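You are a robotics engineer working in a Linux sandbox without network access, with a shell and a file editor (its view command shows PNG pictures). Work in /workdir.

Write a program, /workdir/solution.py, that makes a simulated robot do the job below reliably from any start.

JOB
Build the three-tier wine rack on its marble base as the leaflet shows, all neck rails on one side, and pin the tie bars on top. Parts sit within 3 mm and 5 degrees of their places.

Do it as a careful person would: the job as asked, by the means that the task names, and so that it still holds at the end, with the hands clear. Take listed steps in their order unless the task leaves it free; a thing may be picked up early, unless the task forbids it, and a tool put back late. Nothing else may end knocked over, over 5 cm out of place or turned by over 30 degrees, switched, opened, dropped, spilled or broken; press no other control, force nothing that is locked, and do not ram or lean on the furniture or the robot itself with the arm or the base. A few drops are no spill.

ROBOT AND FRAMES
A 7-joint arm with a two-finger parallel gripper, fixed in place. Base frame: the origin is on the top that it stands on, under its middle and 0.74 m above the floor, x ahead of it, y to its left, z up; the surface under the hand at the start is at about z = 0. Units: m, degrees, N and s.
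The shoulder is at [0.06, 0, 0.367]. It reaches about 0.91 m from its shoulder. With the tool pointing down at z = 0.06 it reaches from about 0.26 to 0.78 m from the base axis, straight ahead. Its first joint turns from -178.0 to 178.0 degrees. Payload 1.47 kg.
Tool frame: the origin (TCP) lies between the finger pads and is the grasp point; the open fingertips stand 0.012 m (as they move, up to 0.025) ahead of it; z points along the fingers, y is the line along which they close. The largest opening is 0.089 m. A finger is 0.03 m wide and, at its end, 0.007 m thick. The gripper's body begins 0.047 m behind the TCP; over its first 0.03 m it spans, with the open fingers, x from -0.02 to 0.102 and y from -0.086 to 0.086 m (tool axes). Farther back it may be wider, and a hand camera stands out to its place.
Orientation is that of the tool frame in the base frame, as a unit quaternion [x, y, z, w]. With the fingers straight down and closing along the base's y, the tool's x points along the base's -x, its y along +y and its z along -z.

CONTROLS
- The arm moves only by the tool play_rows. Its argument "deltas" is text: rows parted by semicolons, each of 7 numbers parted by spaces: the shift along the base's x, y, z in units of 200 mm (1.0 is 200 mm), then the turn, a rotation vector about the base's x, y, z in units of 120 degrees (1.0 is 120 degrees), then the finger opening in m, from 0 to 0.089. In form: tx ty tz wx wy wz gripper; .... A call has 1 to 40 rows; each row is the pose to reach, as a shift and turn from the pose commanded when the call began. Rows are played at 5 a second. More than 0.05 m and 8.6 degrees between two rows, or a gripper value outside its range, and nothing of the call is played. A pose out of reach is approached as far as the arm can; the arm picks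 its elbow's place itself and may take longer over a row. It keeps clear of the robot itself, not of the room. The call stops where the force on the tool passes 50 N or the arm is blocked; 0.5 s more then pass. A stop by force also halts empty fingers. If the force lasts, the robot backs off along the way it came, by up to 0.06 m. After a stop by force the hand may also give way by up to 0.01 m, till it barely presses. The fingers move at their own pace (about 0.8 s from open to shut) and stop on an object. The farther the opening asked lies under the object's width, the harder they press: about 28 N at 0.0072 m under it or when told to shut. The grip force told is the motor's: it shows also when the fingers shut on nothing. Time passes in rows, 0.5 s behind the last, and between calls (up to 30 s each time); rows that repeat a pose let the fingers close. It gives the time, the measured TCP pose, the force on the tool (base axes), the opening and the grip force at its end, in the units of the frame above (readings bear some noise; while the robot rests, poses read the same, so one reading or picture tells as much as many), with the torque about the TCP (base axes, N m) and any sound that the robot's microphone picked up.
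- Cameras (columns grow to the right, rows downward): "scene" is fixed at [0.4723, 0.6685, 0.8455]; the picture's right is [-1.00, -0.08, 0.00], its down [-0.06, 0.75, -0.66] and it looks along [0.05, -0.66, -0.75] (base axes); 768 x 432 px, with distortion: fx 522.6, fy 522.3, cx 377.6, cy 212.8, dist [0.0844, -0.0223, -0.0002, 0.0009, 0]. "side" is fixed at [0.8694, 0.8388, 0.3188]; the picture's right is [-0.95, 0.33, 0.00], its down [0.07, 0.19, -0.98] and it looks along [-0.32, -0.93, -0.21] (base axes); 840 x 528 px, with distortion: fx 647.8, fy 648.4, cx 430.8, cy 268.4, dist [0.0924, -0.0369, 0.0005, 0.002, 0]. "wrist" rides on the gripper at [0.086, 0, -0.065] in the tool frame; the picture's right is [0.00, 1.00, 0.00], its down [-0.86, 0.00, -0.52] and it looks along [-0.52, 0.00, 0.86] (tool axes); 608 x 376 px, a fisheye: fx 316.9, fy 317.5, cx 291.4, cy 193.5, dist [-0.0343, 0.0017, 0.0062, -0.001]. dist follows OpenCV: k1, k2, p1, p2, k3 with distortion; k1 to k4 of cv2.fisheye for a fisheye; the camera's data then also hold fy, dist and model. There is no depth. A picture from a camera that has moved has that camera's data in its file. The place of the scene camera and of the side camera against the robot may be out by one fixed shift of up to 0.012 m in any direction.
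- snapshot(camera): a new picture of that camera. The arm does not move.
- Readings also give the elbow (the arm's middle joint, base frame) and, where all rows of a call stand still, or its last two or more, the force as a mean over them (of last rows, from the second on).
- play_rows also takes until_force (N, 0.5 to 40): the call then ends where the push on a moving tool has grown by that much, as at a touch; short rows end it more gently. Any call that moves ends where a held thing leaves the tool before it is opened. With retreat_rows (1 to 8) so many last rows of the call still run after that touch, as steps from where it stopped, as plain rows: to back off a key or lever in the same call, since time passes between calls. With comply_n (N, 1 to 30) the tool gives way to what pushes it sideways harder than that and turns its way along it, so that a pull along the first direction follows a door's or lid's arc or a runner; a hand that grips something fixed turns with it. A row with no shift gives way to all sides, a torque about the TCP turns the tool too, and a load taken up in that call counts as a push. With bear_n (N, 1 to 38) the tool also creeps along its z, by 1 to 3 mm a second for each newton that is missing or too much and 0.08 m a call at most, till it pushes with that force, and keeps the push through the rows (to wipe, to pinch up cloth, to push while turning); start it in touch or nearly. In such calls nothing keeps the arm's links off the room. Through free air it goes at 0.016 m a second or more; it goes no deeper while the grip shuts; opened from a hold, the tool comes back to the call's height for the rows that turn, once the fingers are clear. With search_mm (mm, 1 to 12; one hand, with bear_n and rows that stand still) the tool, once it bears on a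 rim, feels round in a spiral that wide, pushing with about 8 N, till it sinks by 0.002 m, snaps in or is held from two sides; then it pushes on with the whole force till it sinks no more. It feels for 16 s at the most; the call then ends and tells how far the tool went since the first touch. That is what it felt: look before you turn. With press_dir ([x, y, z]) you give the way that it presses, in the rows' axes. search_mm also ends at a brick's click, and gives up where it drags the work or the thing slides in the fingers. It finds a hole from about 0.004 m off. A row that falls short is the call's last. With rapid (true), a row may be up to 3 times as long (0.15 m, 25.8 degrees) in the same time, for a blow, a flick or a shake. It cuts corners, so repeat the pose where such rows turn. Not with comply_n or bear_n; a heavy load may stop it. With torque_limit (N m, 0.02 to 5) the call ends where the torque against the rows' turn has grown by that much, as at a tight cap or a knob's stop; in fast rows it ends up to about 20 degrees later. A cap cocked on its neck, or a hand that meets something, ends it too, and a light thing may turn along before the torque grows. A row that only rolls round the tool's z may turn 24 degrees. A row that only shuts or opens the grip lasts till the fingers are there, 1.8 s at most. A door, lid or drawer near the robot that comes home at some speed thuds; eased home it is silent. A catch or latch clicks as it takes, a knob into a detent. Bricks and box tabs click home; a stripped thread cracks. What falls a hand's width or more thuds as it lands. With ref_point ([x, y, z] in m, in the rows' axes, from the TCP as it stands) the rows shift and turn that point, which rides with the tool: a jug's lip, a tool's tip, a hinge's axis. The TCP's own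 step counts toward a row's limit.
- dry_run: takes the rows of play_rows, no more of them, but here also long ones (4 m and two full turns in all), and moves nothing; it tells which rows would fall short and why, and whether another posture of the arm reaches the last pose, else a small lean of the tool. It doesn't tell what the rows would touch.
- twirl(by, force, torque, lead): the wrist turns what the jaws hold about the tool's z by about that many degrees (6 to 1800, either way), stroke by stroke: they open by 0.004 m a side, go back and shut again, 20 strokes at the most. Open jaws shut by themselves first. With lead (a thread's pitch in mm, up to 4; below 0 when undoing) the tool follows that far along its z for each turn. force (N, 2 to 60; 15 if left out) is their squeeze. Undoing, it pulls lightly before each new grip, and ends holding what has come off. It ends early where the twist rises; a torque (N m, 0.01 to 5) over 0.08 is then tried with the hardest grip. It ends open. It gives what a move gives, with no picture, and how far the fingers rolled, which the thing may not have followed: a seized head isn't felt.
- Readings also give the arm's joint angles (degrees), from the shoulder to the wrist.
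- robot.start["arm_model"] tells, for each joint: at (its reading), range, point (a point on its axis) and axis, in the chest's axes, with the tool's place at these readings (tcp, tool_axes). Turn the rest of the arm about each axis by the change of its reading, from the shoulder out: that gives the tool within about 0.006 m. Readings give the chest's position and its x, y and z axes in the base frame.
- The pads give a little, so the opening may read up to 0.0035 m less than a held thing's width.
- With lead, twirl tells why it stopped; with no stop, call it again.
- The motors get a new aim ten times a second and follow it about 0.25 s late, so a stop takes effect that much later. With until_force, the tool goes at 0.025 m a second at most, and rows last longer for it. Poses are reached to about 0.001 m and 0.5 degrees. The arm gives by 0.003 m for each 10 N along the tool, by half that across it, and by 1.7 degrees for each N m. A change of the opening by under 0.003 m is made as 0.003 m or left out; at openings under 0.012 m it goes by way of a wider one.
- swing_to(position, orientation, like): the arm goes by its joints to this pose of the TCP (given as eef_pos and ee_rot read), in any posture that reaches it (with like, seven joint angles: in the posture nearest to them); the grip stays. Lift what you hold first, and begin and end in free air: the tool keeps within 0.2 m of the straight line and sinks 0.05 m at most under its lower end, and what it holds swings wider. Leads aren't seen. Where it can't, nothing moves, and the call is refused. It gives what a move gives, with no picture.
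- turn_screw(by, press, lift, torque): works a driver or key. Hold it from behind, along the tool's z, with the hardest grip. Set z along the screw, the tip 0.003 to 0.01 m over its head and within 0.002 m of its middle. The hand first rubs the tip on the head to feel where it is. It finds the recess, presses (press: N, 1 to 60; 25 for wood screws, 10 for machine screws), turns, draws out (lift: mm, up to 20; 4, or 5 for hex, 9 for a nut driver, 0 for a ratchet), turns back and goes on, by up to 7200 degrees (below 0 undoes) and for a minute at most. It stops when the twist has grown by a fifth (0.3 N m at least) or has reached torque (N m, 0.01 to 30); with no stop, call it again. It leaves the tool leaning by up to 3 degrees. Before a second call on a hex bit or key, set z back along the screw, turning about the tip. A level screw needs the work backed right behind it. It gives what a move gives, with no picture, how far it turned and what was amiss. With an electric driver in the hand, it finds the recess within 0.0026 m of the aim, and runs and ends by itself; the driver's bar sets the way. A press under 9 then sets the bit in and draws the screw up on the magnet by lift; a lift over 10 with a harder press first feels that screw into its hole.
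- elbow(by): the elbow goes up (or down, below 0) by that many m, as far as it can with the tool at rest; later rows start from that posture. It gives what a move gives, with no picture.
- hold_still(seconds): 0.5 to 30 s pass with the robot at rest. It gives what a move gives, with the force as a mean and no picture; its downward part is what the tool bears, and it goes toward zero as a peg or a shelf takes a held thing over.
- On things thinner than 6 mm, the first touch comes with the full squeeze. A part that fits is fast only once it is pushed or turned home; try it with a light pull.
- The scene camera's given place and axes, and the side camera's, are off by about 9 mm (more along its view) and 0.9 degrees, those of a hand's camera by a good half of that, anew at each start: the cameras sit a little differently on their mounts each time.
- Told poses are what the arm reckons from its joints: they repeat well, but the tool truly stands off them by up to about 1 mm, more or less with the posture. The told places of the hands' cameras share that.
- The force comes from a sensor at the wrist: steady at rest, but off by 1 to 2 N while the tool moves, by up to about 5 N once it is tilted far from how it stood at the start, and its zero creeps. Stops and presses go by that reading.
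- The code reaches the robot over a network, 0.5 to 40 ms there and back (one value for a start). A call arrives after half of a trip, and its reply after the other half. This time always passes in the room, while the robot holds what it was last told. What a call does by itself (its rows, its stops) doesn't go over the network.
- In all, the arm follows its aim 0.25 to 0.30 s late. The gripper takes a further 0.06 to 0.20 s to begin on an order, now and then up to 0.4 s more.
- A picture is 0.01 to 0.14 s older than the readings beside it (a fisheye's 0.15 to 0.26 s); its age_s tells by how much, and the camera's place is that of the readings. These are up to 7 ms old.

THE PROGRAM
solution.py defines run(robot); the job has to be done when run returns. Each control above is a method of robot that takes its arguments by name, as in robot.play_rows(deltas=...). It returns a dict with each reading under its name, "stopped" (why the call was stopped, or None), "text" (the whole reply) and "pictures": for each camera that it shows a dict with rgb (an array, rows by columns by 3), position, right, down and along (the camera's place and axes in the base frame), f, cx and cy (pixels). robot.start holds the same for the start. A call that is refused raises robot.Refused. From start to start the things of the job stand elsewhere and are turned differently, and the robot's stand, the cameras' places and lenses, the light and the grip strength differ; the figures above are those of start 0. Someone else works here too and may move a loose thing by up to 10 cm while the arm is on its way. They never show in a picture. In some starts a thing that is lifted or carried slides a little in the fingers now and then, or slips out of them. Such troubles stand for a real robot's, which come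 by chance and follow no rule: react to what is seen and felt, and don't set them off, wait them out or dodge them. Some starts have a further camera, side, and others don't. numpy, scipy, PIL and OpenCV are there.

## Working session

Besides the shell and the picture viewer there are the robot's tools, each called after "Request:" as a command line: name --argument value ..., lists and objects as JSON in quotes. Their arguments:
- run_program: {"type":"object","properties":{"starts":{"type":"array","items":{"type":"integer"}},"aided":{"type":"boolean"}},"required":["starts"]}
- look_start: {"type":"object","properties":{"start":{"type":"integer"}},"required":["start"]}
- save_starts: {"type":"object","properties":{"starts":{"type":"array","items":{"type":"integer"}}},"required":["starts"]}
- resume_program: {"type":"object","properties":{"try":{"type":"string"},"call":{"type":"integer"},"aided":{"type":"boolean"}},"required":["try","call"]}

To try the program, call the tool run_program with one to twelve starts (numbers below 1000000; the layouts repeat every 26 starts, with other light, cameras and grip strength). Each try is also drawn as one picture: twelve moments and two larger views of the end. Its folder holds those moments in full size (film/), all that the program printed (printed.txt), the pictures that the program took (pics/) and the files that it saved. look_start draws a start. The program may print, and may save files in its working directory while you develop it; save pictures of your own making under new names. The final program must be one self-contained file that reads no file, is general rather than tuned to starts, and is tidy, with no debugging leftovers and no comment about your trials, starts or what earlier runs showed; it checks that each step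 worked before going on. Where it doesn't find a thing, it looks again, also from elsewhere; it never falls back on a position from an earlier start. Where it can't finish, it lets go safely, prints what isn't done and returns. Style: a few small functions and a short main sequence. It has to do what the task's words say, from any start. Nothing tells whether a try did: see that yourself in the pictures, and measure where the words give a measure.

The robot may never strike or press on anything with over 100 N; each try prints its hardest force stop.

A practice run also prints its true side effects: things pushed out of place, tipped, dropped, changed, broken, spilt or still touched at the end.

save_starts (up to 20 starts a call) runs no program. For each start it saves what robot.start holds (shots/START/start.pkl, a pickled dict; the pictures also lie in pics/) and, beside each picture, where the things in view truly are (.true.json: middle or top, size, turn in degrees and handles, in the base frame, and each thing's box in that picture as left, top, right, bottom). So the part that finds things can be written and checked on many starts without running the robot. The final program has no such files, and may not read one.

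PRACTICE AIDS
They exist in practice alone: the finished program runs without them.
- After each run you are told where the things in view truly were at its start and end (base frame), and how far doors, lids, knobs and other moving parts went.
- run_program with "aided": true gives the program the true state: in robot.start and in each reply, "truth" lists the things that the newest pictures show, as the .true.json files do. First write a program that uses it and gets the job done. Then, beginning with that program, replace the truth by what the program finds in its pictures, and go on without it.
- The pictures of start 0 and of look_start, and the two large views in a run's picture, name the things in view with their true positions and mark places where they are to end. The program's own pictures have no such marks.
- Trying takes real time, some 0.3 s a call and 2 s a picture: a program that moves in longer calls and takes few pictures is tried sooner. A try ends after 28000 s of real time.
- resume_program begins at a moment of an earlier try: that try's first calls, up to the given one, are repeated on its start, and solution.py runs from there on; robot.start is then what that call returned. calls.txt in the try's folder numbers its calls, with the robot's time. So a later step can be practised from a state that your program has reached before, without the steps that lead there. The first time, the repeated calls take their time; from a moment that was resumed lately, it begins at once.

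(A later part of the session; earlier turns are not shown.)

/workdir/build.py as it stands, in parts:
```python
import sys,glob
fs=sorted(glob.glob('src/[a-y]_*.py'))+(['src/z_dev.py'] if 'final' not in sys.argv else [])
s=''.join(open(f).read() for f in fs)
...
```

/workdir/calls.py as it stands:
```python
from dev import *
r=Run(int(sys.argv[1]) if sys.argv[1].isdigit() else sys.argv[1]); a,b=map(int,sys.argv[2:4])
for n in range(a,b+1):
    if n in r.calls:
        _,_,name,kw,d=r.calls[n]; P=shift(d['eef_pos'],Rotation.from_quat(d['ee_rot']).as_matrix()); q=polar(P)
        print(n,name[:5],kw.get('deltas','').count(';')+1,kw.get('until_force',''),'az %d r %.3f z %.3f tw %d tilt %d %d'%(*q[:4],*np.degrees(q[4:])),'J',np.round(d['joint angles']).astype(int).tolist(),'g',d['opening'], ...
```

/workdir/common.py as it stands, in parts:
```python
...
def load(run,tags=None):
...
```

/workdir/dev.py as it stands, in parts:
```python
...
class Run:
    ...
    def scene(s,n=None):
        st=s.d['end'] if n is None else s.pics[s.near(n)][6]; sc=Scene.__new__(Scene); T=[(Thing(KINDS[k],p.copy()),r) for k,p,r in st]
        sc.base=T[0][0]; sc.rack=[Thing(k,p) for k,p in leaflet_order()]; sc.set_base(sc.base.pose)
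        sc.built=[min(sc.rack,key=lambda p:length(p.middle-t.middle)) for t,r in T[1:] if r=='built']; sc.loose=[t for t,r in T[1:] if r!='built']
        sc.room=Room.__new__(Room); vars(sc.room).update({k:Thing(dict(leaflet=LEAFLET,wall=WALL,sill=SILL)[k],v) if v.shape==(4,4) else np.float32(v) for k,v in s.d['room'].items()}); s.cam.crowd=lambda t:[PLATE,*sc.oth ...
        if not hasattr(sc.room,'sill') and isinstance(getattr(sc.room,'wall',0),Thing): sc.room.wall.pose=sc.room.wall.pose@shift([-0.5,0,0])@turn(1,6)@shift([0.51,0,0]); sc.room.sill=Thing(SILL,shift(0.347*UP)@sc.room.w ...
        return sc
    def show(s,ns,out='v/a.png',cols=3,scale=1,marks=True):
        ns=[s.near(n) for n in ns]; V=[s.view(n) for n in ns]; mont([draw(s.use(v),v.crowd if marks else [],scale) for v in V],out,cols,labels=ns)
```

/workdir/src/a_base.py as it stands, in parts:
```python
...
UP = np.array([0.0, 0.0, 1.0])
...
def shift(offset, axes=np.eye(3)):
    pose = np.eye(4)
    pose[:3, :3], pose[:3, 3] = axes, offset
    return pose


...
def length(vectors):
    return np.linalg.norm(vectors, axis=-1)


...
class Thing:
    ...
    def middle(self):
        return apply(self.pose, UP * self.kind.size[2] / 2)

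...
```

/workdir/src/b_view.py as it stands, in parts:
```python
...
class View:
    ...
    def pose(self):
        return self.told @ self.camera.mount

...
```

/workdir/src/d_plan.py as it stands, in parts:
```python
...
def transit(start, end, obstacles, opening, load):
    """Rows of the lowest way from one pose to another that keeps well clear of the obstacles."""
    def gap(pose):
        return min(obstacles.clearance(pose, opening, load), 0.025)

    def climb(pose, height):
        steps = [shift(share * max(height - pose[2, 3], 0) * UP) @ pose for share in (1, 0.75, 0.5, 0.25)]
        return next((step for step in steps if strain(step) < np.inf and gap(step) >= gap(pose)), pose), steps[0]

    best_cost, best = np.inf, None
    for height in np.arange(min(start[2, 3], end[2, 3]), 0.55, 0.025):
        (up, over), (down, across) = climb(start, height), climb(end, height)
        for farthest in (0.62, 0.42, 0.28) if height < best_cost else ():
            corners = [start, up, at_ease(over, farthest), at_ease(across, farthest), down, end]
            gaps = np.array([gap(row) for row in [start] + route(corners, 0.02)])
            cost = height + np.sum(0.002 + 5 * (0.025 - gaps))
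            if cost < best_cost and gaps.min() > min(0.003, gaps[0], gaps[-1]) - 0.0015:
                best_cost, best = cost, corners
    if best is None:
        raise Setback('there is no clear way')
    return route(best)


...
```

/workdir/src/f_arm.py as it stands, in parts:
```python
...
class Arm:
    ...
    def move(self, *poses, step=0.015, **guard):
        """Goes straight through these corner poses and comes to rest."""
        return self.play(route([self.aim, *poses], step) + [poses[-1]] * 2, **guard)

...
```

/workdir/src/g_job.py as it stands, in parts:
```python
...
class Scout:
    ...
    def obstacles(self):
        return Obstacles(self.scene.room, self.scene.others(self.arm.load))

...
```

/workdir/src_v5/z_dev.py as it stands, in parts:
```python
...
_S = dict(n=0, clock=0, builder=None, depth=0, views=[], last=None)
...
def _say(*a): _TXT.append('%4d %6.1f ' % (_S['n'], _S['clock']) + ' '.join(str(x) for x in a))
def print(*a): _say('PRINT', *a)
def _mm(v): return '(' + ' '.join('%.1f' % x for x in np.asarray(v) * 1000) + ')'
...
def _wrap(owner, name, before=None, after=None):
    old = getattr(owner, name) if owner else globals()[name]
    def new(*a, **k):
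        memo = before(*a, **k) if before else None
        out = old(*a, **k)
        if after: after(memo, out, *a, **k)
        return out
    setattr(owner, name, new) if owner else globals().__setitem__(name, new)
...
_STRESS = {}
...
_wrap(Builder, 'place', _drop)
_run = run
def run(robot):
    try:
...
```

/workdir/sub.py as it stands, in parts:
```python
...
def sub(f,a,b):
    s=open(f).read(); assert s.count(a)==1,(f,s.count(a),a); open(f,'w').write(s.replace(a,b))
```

View /workdir/v/a.png

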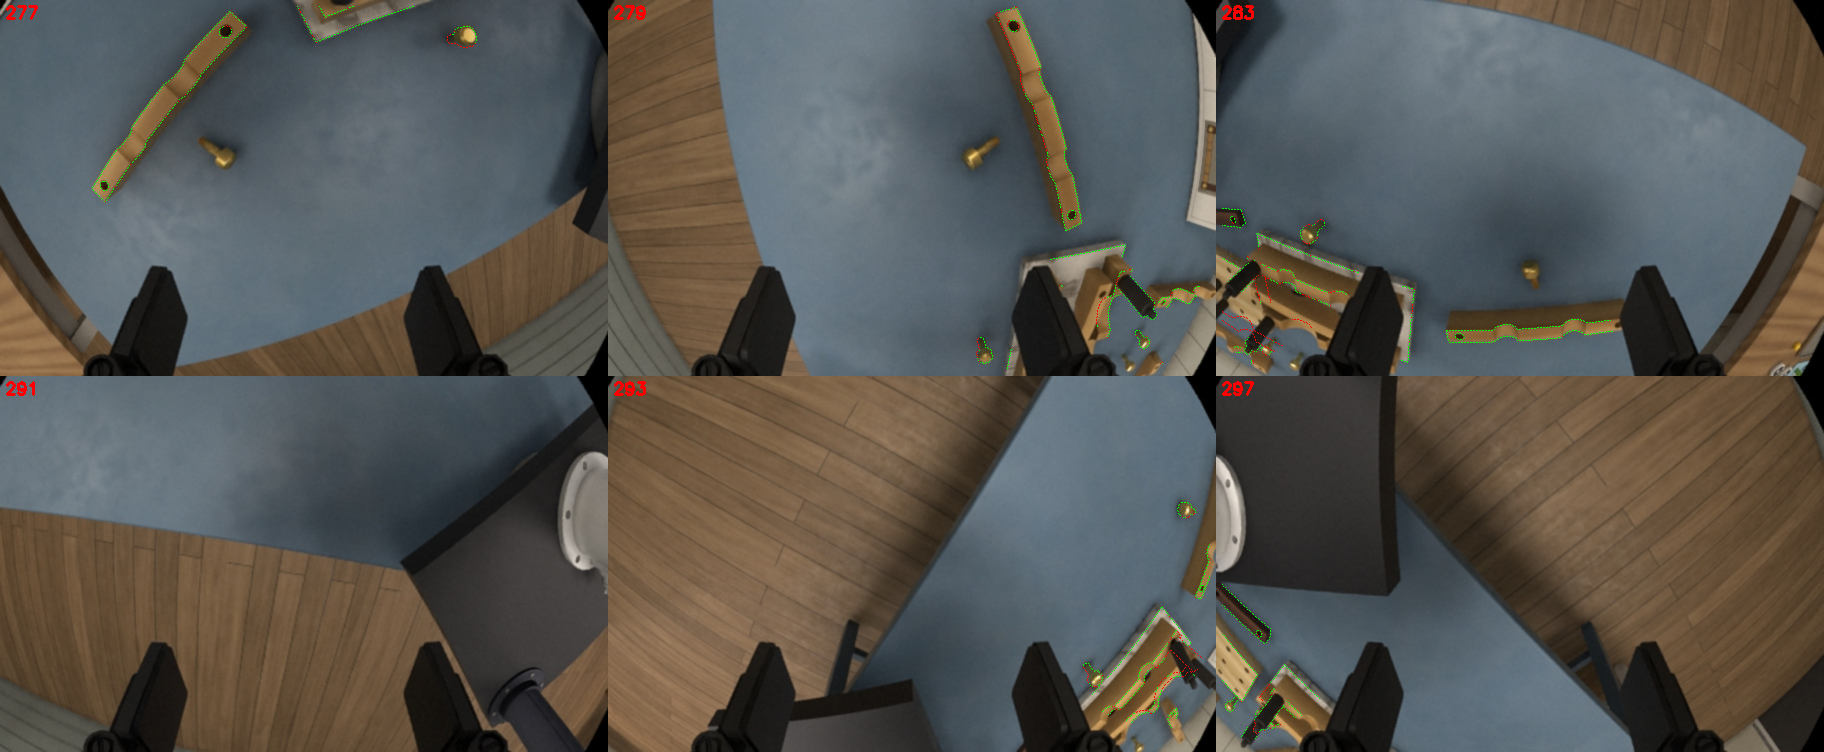

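```bash
cd /workdir && awk '$1>=158 && $1<=275' runs/022_start286/trace.txt | grep -v ' fit ' | cut -c1-210; python3 -c "
from dev import *
r=Run(286); print([n for n in r.pics if 160<n<275]); r.show([167,171,186,189,192,250,256,211,229],cols=3,scale=1)"
```

```text
 162  316.0  TESTDROP belly rail b (32.2 -75.1 180.5)
 164  318.5 PRINT Setback: the belly rail slipped out of the fingers.
 171  332.3  stock 3 views; missing [] fallen [('belly rail', '(550.7 -57.4 11.0)'), ('pin', '(494.2 -165.3 8.8)')] 29s
 171  332.3  PARK belly rail (550.7 -57.4 11.0)
 171  332.3  pick belly rail (550.7 -57.4 11.0) up 0.00 cost 8.57 pitch 90 tip (117.3 -1.9 20.0) open 0.055 aside [] az 2 r 0.59 z 0.03 tw 38
 179  379.8    play_rows  stopped in row 5: the held thi   (644.3 24.6 95.9) F [0.0, -0.7, 0.3] T [0.13, 0.01, -0.04] g 0.0198 
 180  381.3 PRINT Setback: the belly rail slipped out of the fingers.
 189  398.0  stock 3 views; missing [] fallen [('pin', '(494.1 -165.6 8.8)'), ('belly rail', '(552.3 -56.7 11.0)')] 28s
 189  398.0  PARK belly rail (552.3 -56.7 11.0)
 189  398.0  pick belly rail (552.3 -56.7 11.0) up 0.00 cost 9.18 pitch 90 tip (117.3 -1.9 20.0) open 0.055 aside [] az 2 r 0.59 z 0.03 tw 39
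 199  448.9  place
 205  470.5    play_rows 15    (406.8 -483.0 34.4) F [-1.1, 1.1, 6.9] T [0.18, -0.03, -0.01] g 0.0399 
 205  470.5    let go; on base (-236.1 -309.8 12.9) gave (-0.2 -1.5 -3.9)
 208  474.6  PARK belly rail (491.0 -388.1 11.0)
 208  474.6  pick belly rail (491.0 -388.1 11.0) up 0.00 cost 4.19 pitch 90 tip (1.1 1.1 20.0) open 0.055 aside [] az -43 r 0.58 z 0.03 tw 91
 218  512.1  place
 223  526.0    play_rows 15    (451.4 300.0 136.2) F [0.3, 0.0, 2.7] T [0.01, 0.06, -0.02] g 0.0399 
 223  526.0    let go; on base (176.8 221.1 117.4) gave (-1.2 0.7 -0.9)
 226  530.0  PARK belly rail (448.3 282.1 118.0)
 226  530.0  pick belly rail (448.3 282.1 118.0) up 0.00 cost 2.02 pitch 45 tip (12.0 -0.0 14.7) open 0.037 aside [] az 37 r 0.47 z 0.12 tw 133
 236  562.3  place
 239  575.4    play_rows  stopped in row 13: the held th   (451.9 -427.0 77.6) F [0.3, -0.2, -0.1] T [0.04, 0.04, -0.05] g 0.0 
 239  575.4 PRINT Setback: the belly rail slipped out of the fingers.
 247  590.4  stock 2 views; missing [] fallen [('pin', '(494.2 -165.4 8.8)')] 1s
 247  590.4  PARK pin (494.2 -165.4 8.8)
 247  590.4  pick pin (494.2 -165.4 8.8) up 0.21 cost 1.75 pitch 65 tip (4.5 -0.0 34.9) open 0.036 aside [] az -21 r 0.48 z 0.03 tw -14
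 254  633.0  place
 261  647.1    play_rows 15    (464.0 294.1 31.8) F [0.0, -0.1, 3.7] T [0.04, 0.04, -0.02] g 0.0209 
 261  647.1    let go; on base (177.7 222.1 9.1) gave (0.6 -0.5 -2.5)
 264  651.2  PARK pin (448.3 282.1 8.8)
 264  651.2  pick pin (448.3 282.1 8.8) up 0.21 cost 1.59 pitch 45 tip (-2.1 -0.0 27.8) open 0.036 aside [] az 36 r 0.50 z 0.03 tw 0
 272  683.7  TESTDROP pin b (218.3 217.7 87.9)
 274  686.2 PRINT Setback: the pin slipped out of the fingers.
[167, 169, 171, 175, 185, 187, 189, 195, 203, 214, 221, 232, 242, 247, 250, 259, 267]
```

View /workdir/v/a.png

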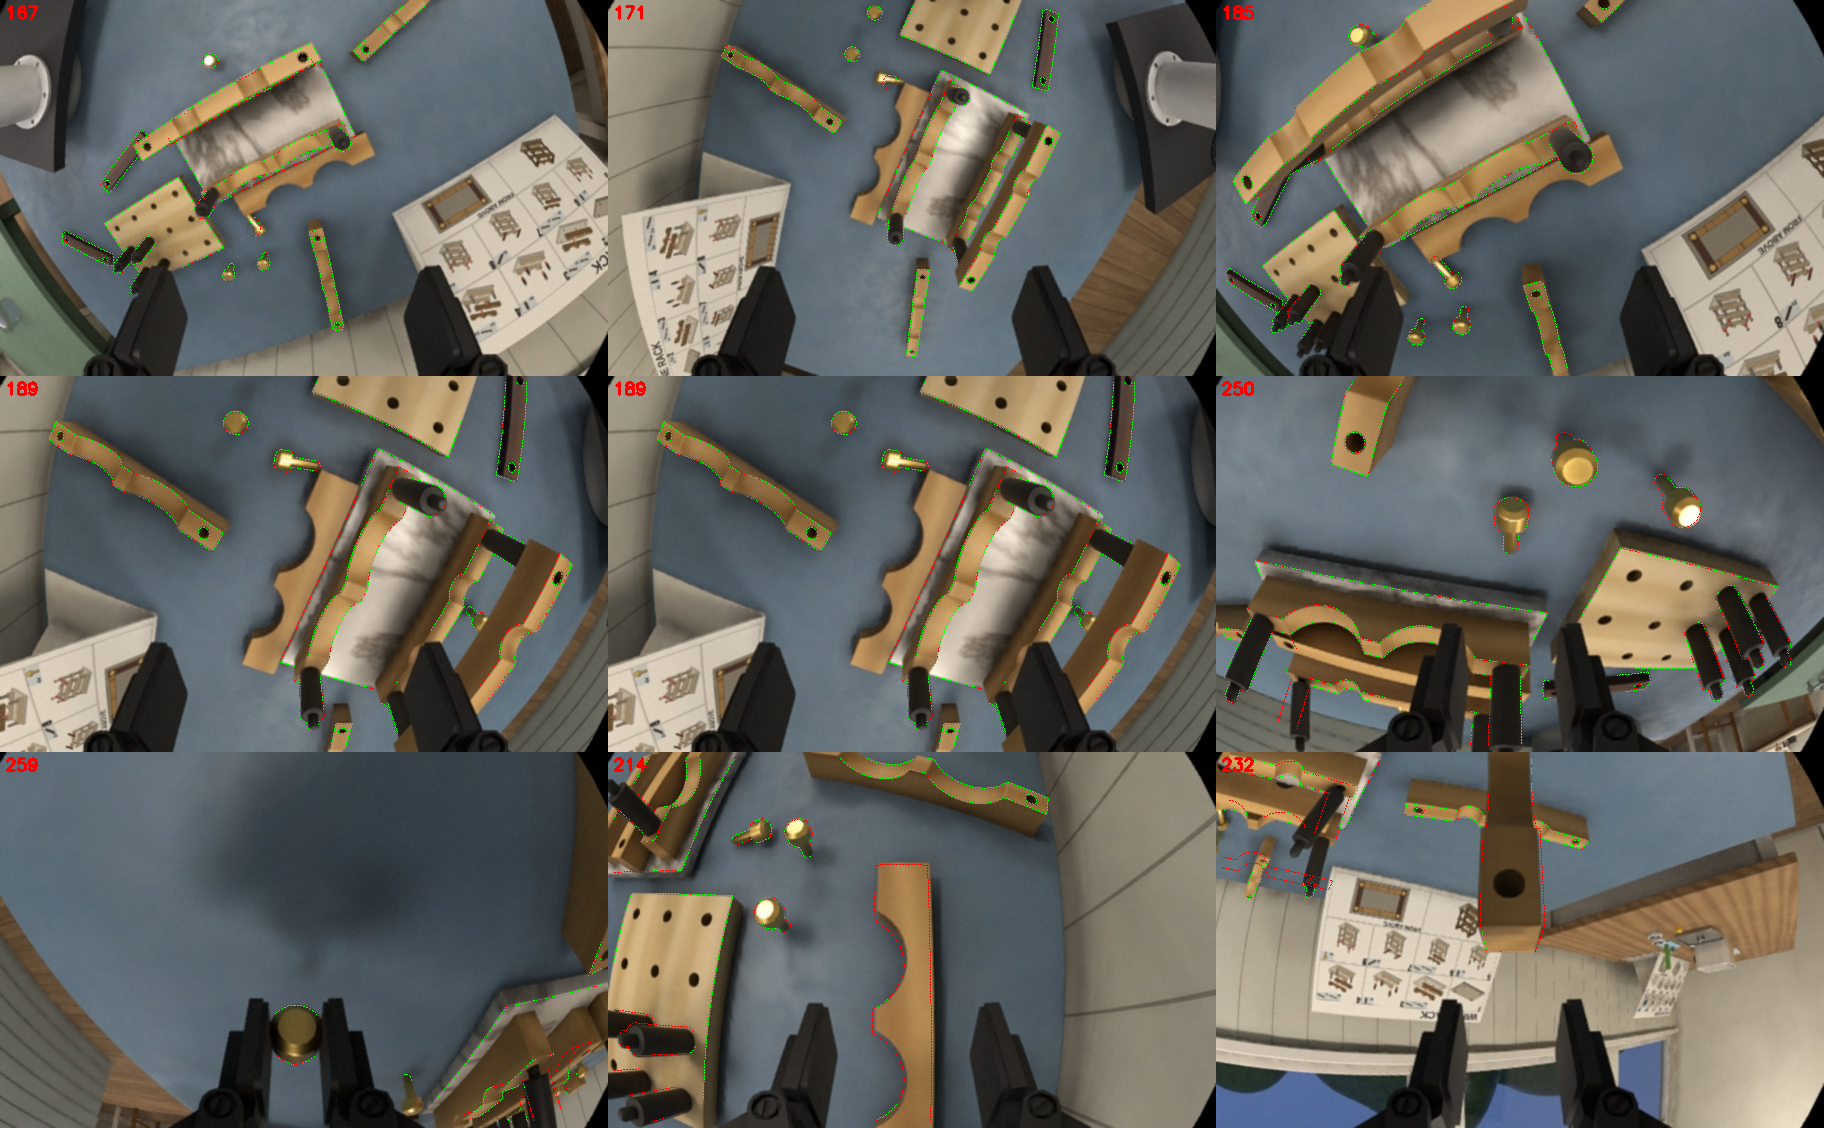

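```bash
cd /workdir && python3 calls.py 286 190 214; python3 -c "
from dev import *
r=Run(286); r.show([195,203],cols=2,scale=1.3)"; grep -h ' pick .* rail' runs/01[3-9]*/trace.txt runs/022*/trace.txt | sed 's/.*up \(\S*\) cost \(\S*\) pitch \(\S*\) tip (\(\S*\) \(\S*\) \(\S*\)).*/\1 \2 \3 \4 \5 \6/' | awk '($4>30||$4<-30)' | tr '\n' ';'
```

```text
190 play_ 22  az 1 r 0.577 z 0.164 tw 27 tilt -12 14 J [-12, 46, 25, 79, -29, 76, -8] g 0.0885  
191 play_ 6  az 2 r 0.587 z 0.133 tw 38 tilt -12 15 J [-10, 52, 26, 74, -31, 77, -19] g 0.0889  
192 elbow 1  az 2 r 0.587 z 0.133 tw 38 tilt -12 15 J [-4, 51, 17, 75, -25, 75, -22] g 0.0889  ['row 1']
193 play_ 2  az 2 r 0.587 z 0.133 tw 38 tilt -12 15 J [-4, 51, 17, 75, -25, 75, -22] g 0.0889  
194 play_ 3  az 2 r 0.587 z 0.133 tw 38 tilt -12 15 J [-4, 51, 17, 75, -25, 75, -22] g 0.0547  
196 play_ 22 6 az 2 r 0.587 z 0.032 tw 39 tilt -12 15 J [-3, 61, 14, 73, -27, 66, -21] g 0.0547  
197 play_ 1 6 az 2 r 0.587 z 0.032 tw 39 tilt -12 15 J [-3, 61, 14, 73, -27, 66, -21] g 0.0547  
198 play_ 3  az 2 r 0.587 z 0.032 tw 39 tilt -12 15 J [-3, 61, 14, 73, -27, 66, -21] g 0.0399  
199 play_ 9  az 2 r 0.586 z 0.133 tw 39 tilt -12 15 J [-4, 50, 16, 75, -24, 75, -24] g 0.0399  
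200 play_ 22  az -20 r 0.307 z 0.253 tw -8 tilt 0 10 J [-30, -17, 8, 146, 3, 62, 6] g 0.0399  
201 play_ 22  az -54 r 0.556 z 0.253 tw -77 tilt 19 4 J [-55, 26, -8, 96, 24, 68, 59] g 0.0399  
202 play_ 9  az -54 r 0.593 z 0.078 tw -77 tilt 19 4 J [-55, 49, -6, 88, 30, 54, 52] g 0.0399  
204 play_ 3  az -54 r 0.594 z 0.066 tw -77 tilt 19 4 J [-56, 50, -6, 88, 30, 53, 52] g 0.0399  
205 play_ 21 15 az -54 r 0.595 z 0.034 tw -77 tilt 19 4 J [-56, 54, -5, 86, 31, 50, 50] g 0.0399  
206 play_ 3  az -54 r 0.595 z 0.034 tw -77 tilt 19 4 J [-56, 54, -5, 86, 31, 50, 50] g 0.0399  
207 play_ 3  az -54 r 0.595 z 0.034 tw -77 tilt 19 4 J [-56, 54, -5, 86, 31, 50, 50] g 0.0524  
208 play_ 4  az -54 r 0.595 z 0.060 tw -77 tilt 19 4 J [-57, 51, -4, 87, 29, 52, 52] g 0.0524  
209 play_ 22  az -48 r 0.587 z 0.112 tw 23 tilt 35 2 J [-76, 49, 21, 90, 22, 56, -50] g 0.0524  
210 play_ 17  az -43 r 0.581 z 0.129 tw 91 tilt 44 1 J [-89, 56, 40, 90, 12, 57, -115] g 0.0524  
211 elbow 1  az -43 r 0.581 z 0.130 tw 91 tilt 45 1 J [-71, 48, 17, 89, 34, 63, -128] g 0.0524  ['row 1']
212 play_ 2  az -43 r 0.581 z 0.129 tw 91 tilt 44 1 J [-71, 48, 17, 89, 34, 63, -128] g 0.0524  
213 play_ 3  az -43 r 0.581 z 0.129 tw 91 tilt 44 1 J [-71, 48, 17, 89, 34, 63, -128] g 0.0551  
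1.00 1.73 0 -100.0 -0.0 13.0;0.00 3.66 45 63.6 -0.0 22.8;1.00 2.20 30 -65.5 -0.0 12.9;1.00 1.07 0 35.0 -0.0 5.4;0.00 6.48 90 86.1 1.1 20.0;0.00 6.24 90 36.1 1.1 20.0;0.00 4.42 45 -116.6 0.0 28.6;1.00 1.79 0 -100.0 -0.0 13.0;1.00 3.85 10 -99.1 -0.0 25.1;1.00 3.42 10 -84.7 -0.0 25.8;1.00 3.69 10 -117.1 -0.0 25.1;1.00 2.79 10 -99.1 -0.0 25.1;0.00 5.69 90 -83.9 1.1 20.0;0.00 6.67 90 84.1 -4.9 20.0;0.00 3.30 45 -78.6 0.0 23.6;-0.02 4.11 90 -36.4 -1.4 20.0;0.00 3.13 45 -81.5 0.0 26.5;0.00 3.72 45 -116.6 0.0 28.6;-0.99 7.70 170 -118.3 0.0 22.0;0.00 7.04 90 -83.9 1.1 20.0;0.00 5.25 90 -111.6 -6.4 20.0;0.00 8.57 90 117.3 -1.9 20.0;0.00 9.18 90 117.3 -1.9 20.0;0.00 5.60 90 -36.1 1.1 20.0;-0.66 7.12 90 -117.1 -4.9 20.0;0.00 3.87 45 -103.6 0.0 23.6;0.00 3.24 90 -34.1 -4.9 20.0;0.00 6.91 90 86.1 1.1 20.0;0.00 3.70 45 -116.6 0.0 28.6;0.00 9.33 90 83.9 1.1 20.0;0.00 3.97 45 -116.6 0.0 28.6;1.00 1.95 10 -63.0 -0.0 10.6;1.00 2.41 30 -61.5 -0.0 11.3;1.00 2.58 20 62.9 -0.0 10.6;0.00 8.01 90 119.1 1.1 20.0;0.00 3.04 45 -78.6 0.0 23.6;0.00 7.93 90 33.9 1.1 20.0;0.00 3.51 45 -103.6 0.0 23.6;1.00 1.76 0 -100.0 -0.0 13.0;-0.76 7.39 135 106.0 0.0 32.0;-0.81 7.43 135 116.6 0.0 21.4;-0.81 7.43 135 116.6 0.0 21.4;-0.81 7.42 135 116.6 0.0 21.4;-0.81 7.42 135 116.6 0.0 21.4;-0.81 7.42 135 116.6 0.0 21.4;-0.81 7.42 135 116.6 0.0 21.4;-0.81 7.43 135 116.6 0.0 21.4;-0.75 7.51 135 111.6 0.0 26.4;-0.84 7.55 135 116.6 0.0 21.4;-0.81 7.42 135 116.6 0.0 21.4;0.00 3.77 45 -116.6 0.0 28.6;0.00 3.38 45 -93.6 0.0 23.6;
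```

View /workdir/v/a.png

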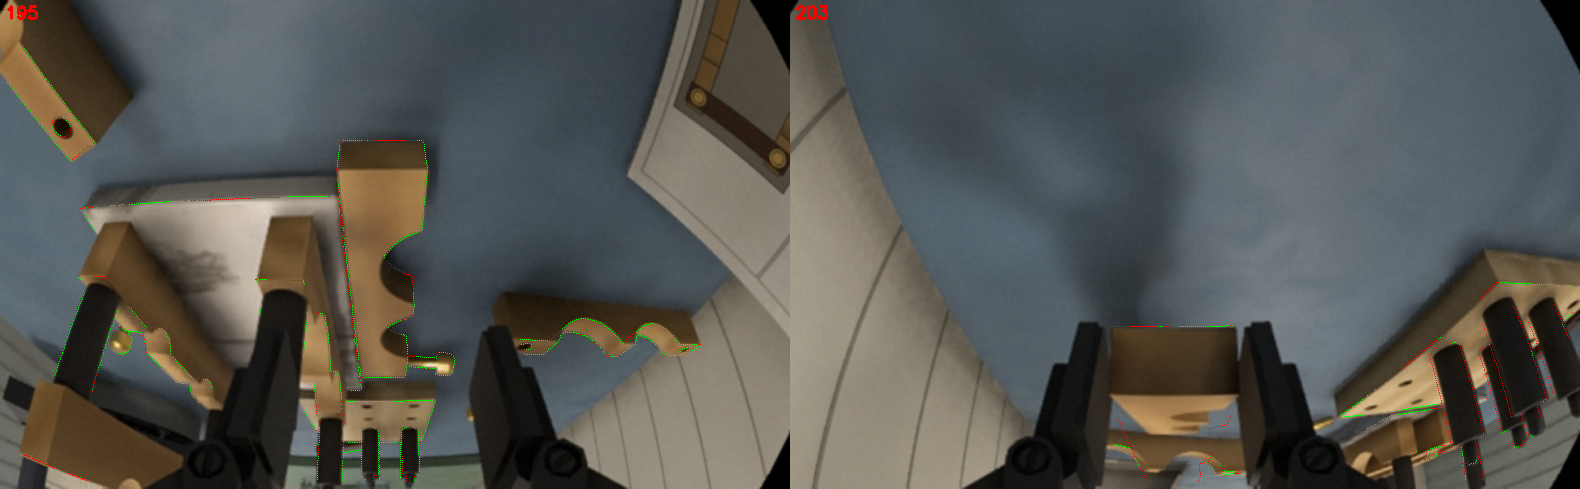

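```bash
cd /workdir && python3 - <<'E'
from sub import *
sub(D,'''    """Rows of the lowest way from one pose to another that keeps well clear of the obstacles."""
''','''    """Rows of a way that keeps well clear of the obstacles: a low one, but a high one for a load that may droop."""
''')
sub(D,'''    best_cost, best = np.inf, None
    for height in''','''    best_cost, best, ideal = np.inf, None, 0.42 if length(load.sum(0)) > 0.07 * len(load) else 0
    for height in''')
sub(D,"if height < best_cost else ():","if abs(height - ideal) < best_cost else ():")
sub(D,"cost = height + np.sum(","cost = abs(height - ideal) + np.sum(")
sub('src/z_dev.py','''_run = run
''','''_wrap(None, 'find_hole', None, lambda m, o, v, p: _say('   hole', o is not None and _mm(o - p)))
def _skew(s, bar, seat):
    if _STRESS.get('skew') and not _S.get('skewed') and len(s.scene.built) == 17 + 2 * (int(abs(s.scene.base.middle[0]) * 1e7) % 2):
        _S['skewed'] = 1; arm = s.arm; back = arm.aim
        d = s.scene.base.pose[:3, 0] * np.random.default_rng(int(abs(s.scene.base.middle[1]) * 1e7)).choice([-0.02, -0.014, -0.007, 0.007, 0.014, 0.02])
        _say(' TESTDROP skew', _mm(d))
        arm.move(shift(0.036 * UP) @ seat)
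        if arm.move(shift(0.021 * UP) @ seat, step=0.0008, until_force=6):
            arm.move(shift(0.021 * UP + d) @ seat, shift(0.04 * UP + d) @ seat, step=0.002)
        arm.move(back)
_wrap(Builder, 'thread', _skew)
_run = run
''')
E
cat dry.py | head -70; python3 build.py "{'most':2,'skew':1,'post':0.06,'pin':0.15,'tie bar':0.4,'neck rail':0.08,'belly rail':0.08,'share':(0.3,0.95)}"
```

```text
from dev import *
class FakeArm:
    load=None; grip=None; jaws=opening=WIDE_OPEN
class Dry(Builder):
    def travel(s,pose):
        a=s.arm; rows=transit(a.aim,pose,s.obstacles(),a.opening,s.carried()); ob=s.obstacles()
        g=min(ob.clearance(x,a.opening,s.carried()) for x in rows)
        if g<0.004: s.out.append('gap%.0f'%(g*1000))
        a.aim=a.pose=pose
    def pick(s,thing,plan):
        a=s.arm; s.travel(way_out(thing,thing.pose@plan.grip,plan.swerve)[-1]); a.load,a.grip=thing,plan.grip; a.opening=width(thing.kind,plan.grip); thing.pose=a.pose@inv(a.grip)
        if plan.cost>1.5: s.out.append('%s%.1f'%(thing.kind.name[:2],plan.cost))
    def place(s,goal,support):
        a=s.arm; goal=best_place(a.load.kind,goal,a.grip,s.obstacles())[1]; s.travel(shift(HOVER*UP)@goal@a.grip); t=a.load; t.pose=goal; a.load=None; a.opening+=RELEASE
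        P=goal@a.grip; rise=t.points[:,2].max()+0.01-arm_balls(P,a.opening)[:,2].min(); a.aim=a.pose=shift(min(rise,HOVER)*UP)@P
    def set_down(s,place): s.out.append('P(%s@%d)'%(s.arm.load.kind.name[:2],len(s.scene.built))); Builder.set_down(s,place)
    def drag(s,t):
        st=plan_drag(s.scene.room,t,s.scene.others(t))
        if st:
            s.arm.opening=0; s.travel(shift(HOVER*UP)@st[0]); d=(st[1]-st[0])[:3,3]; ax=t.long_axis*FLAT; low=arm_balls(st[0],0)[:,2].min()<t.points[:,2].min()+0.006
            t.pose=shift(0.6*d if low else 0.23*d+0.77*ax*(ax@d) if t.kind.is_round else d)@t.pose; s.arm.aim=s.arm.pose=shift(HOVER*UP)@st[1]; s.out.append('rake' if low else 'drag')
        return bool(st)
def dry(sc):
    import dev; dev.is_in_place=lambda *a,**k:True
    a=FakeArm(); a.aim=a.pose=on_ring(0,*NEAR_RING); a.look=lambda:None; b=Dry(a); b.scene=sc; b.out=[]; t0=time.time()
    try:
        for _ in sc.to_build(): b.add_part()
    except Setback as e: b.out.append('FAIL %d %s'%(len(sc.built),e))
    return ' '.join(b.out)+' %.0fs'%(time.time()-t0)
def first_scene(s):
    r=Run(s); sc=r.scene(r.first)
    if s<216: sc.room=Room(r.views(2,r.first-1),sc.base)
    return sc
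if __name__=='__main__':
    for s in map(int,sys.argv[1:]): print(s,s%26,dry(first_scene(s)),flush=True)
1618 lines
```

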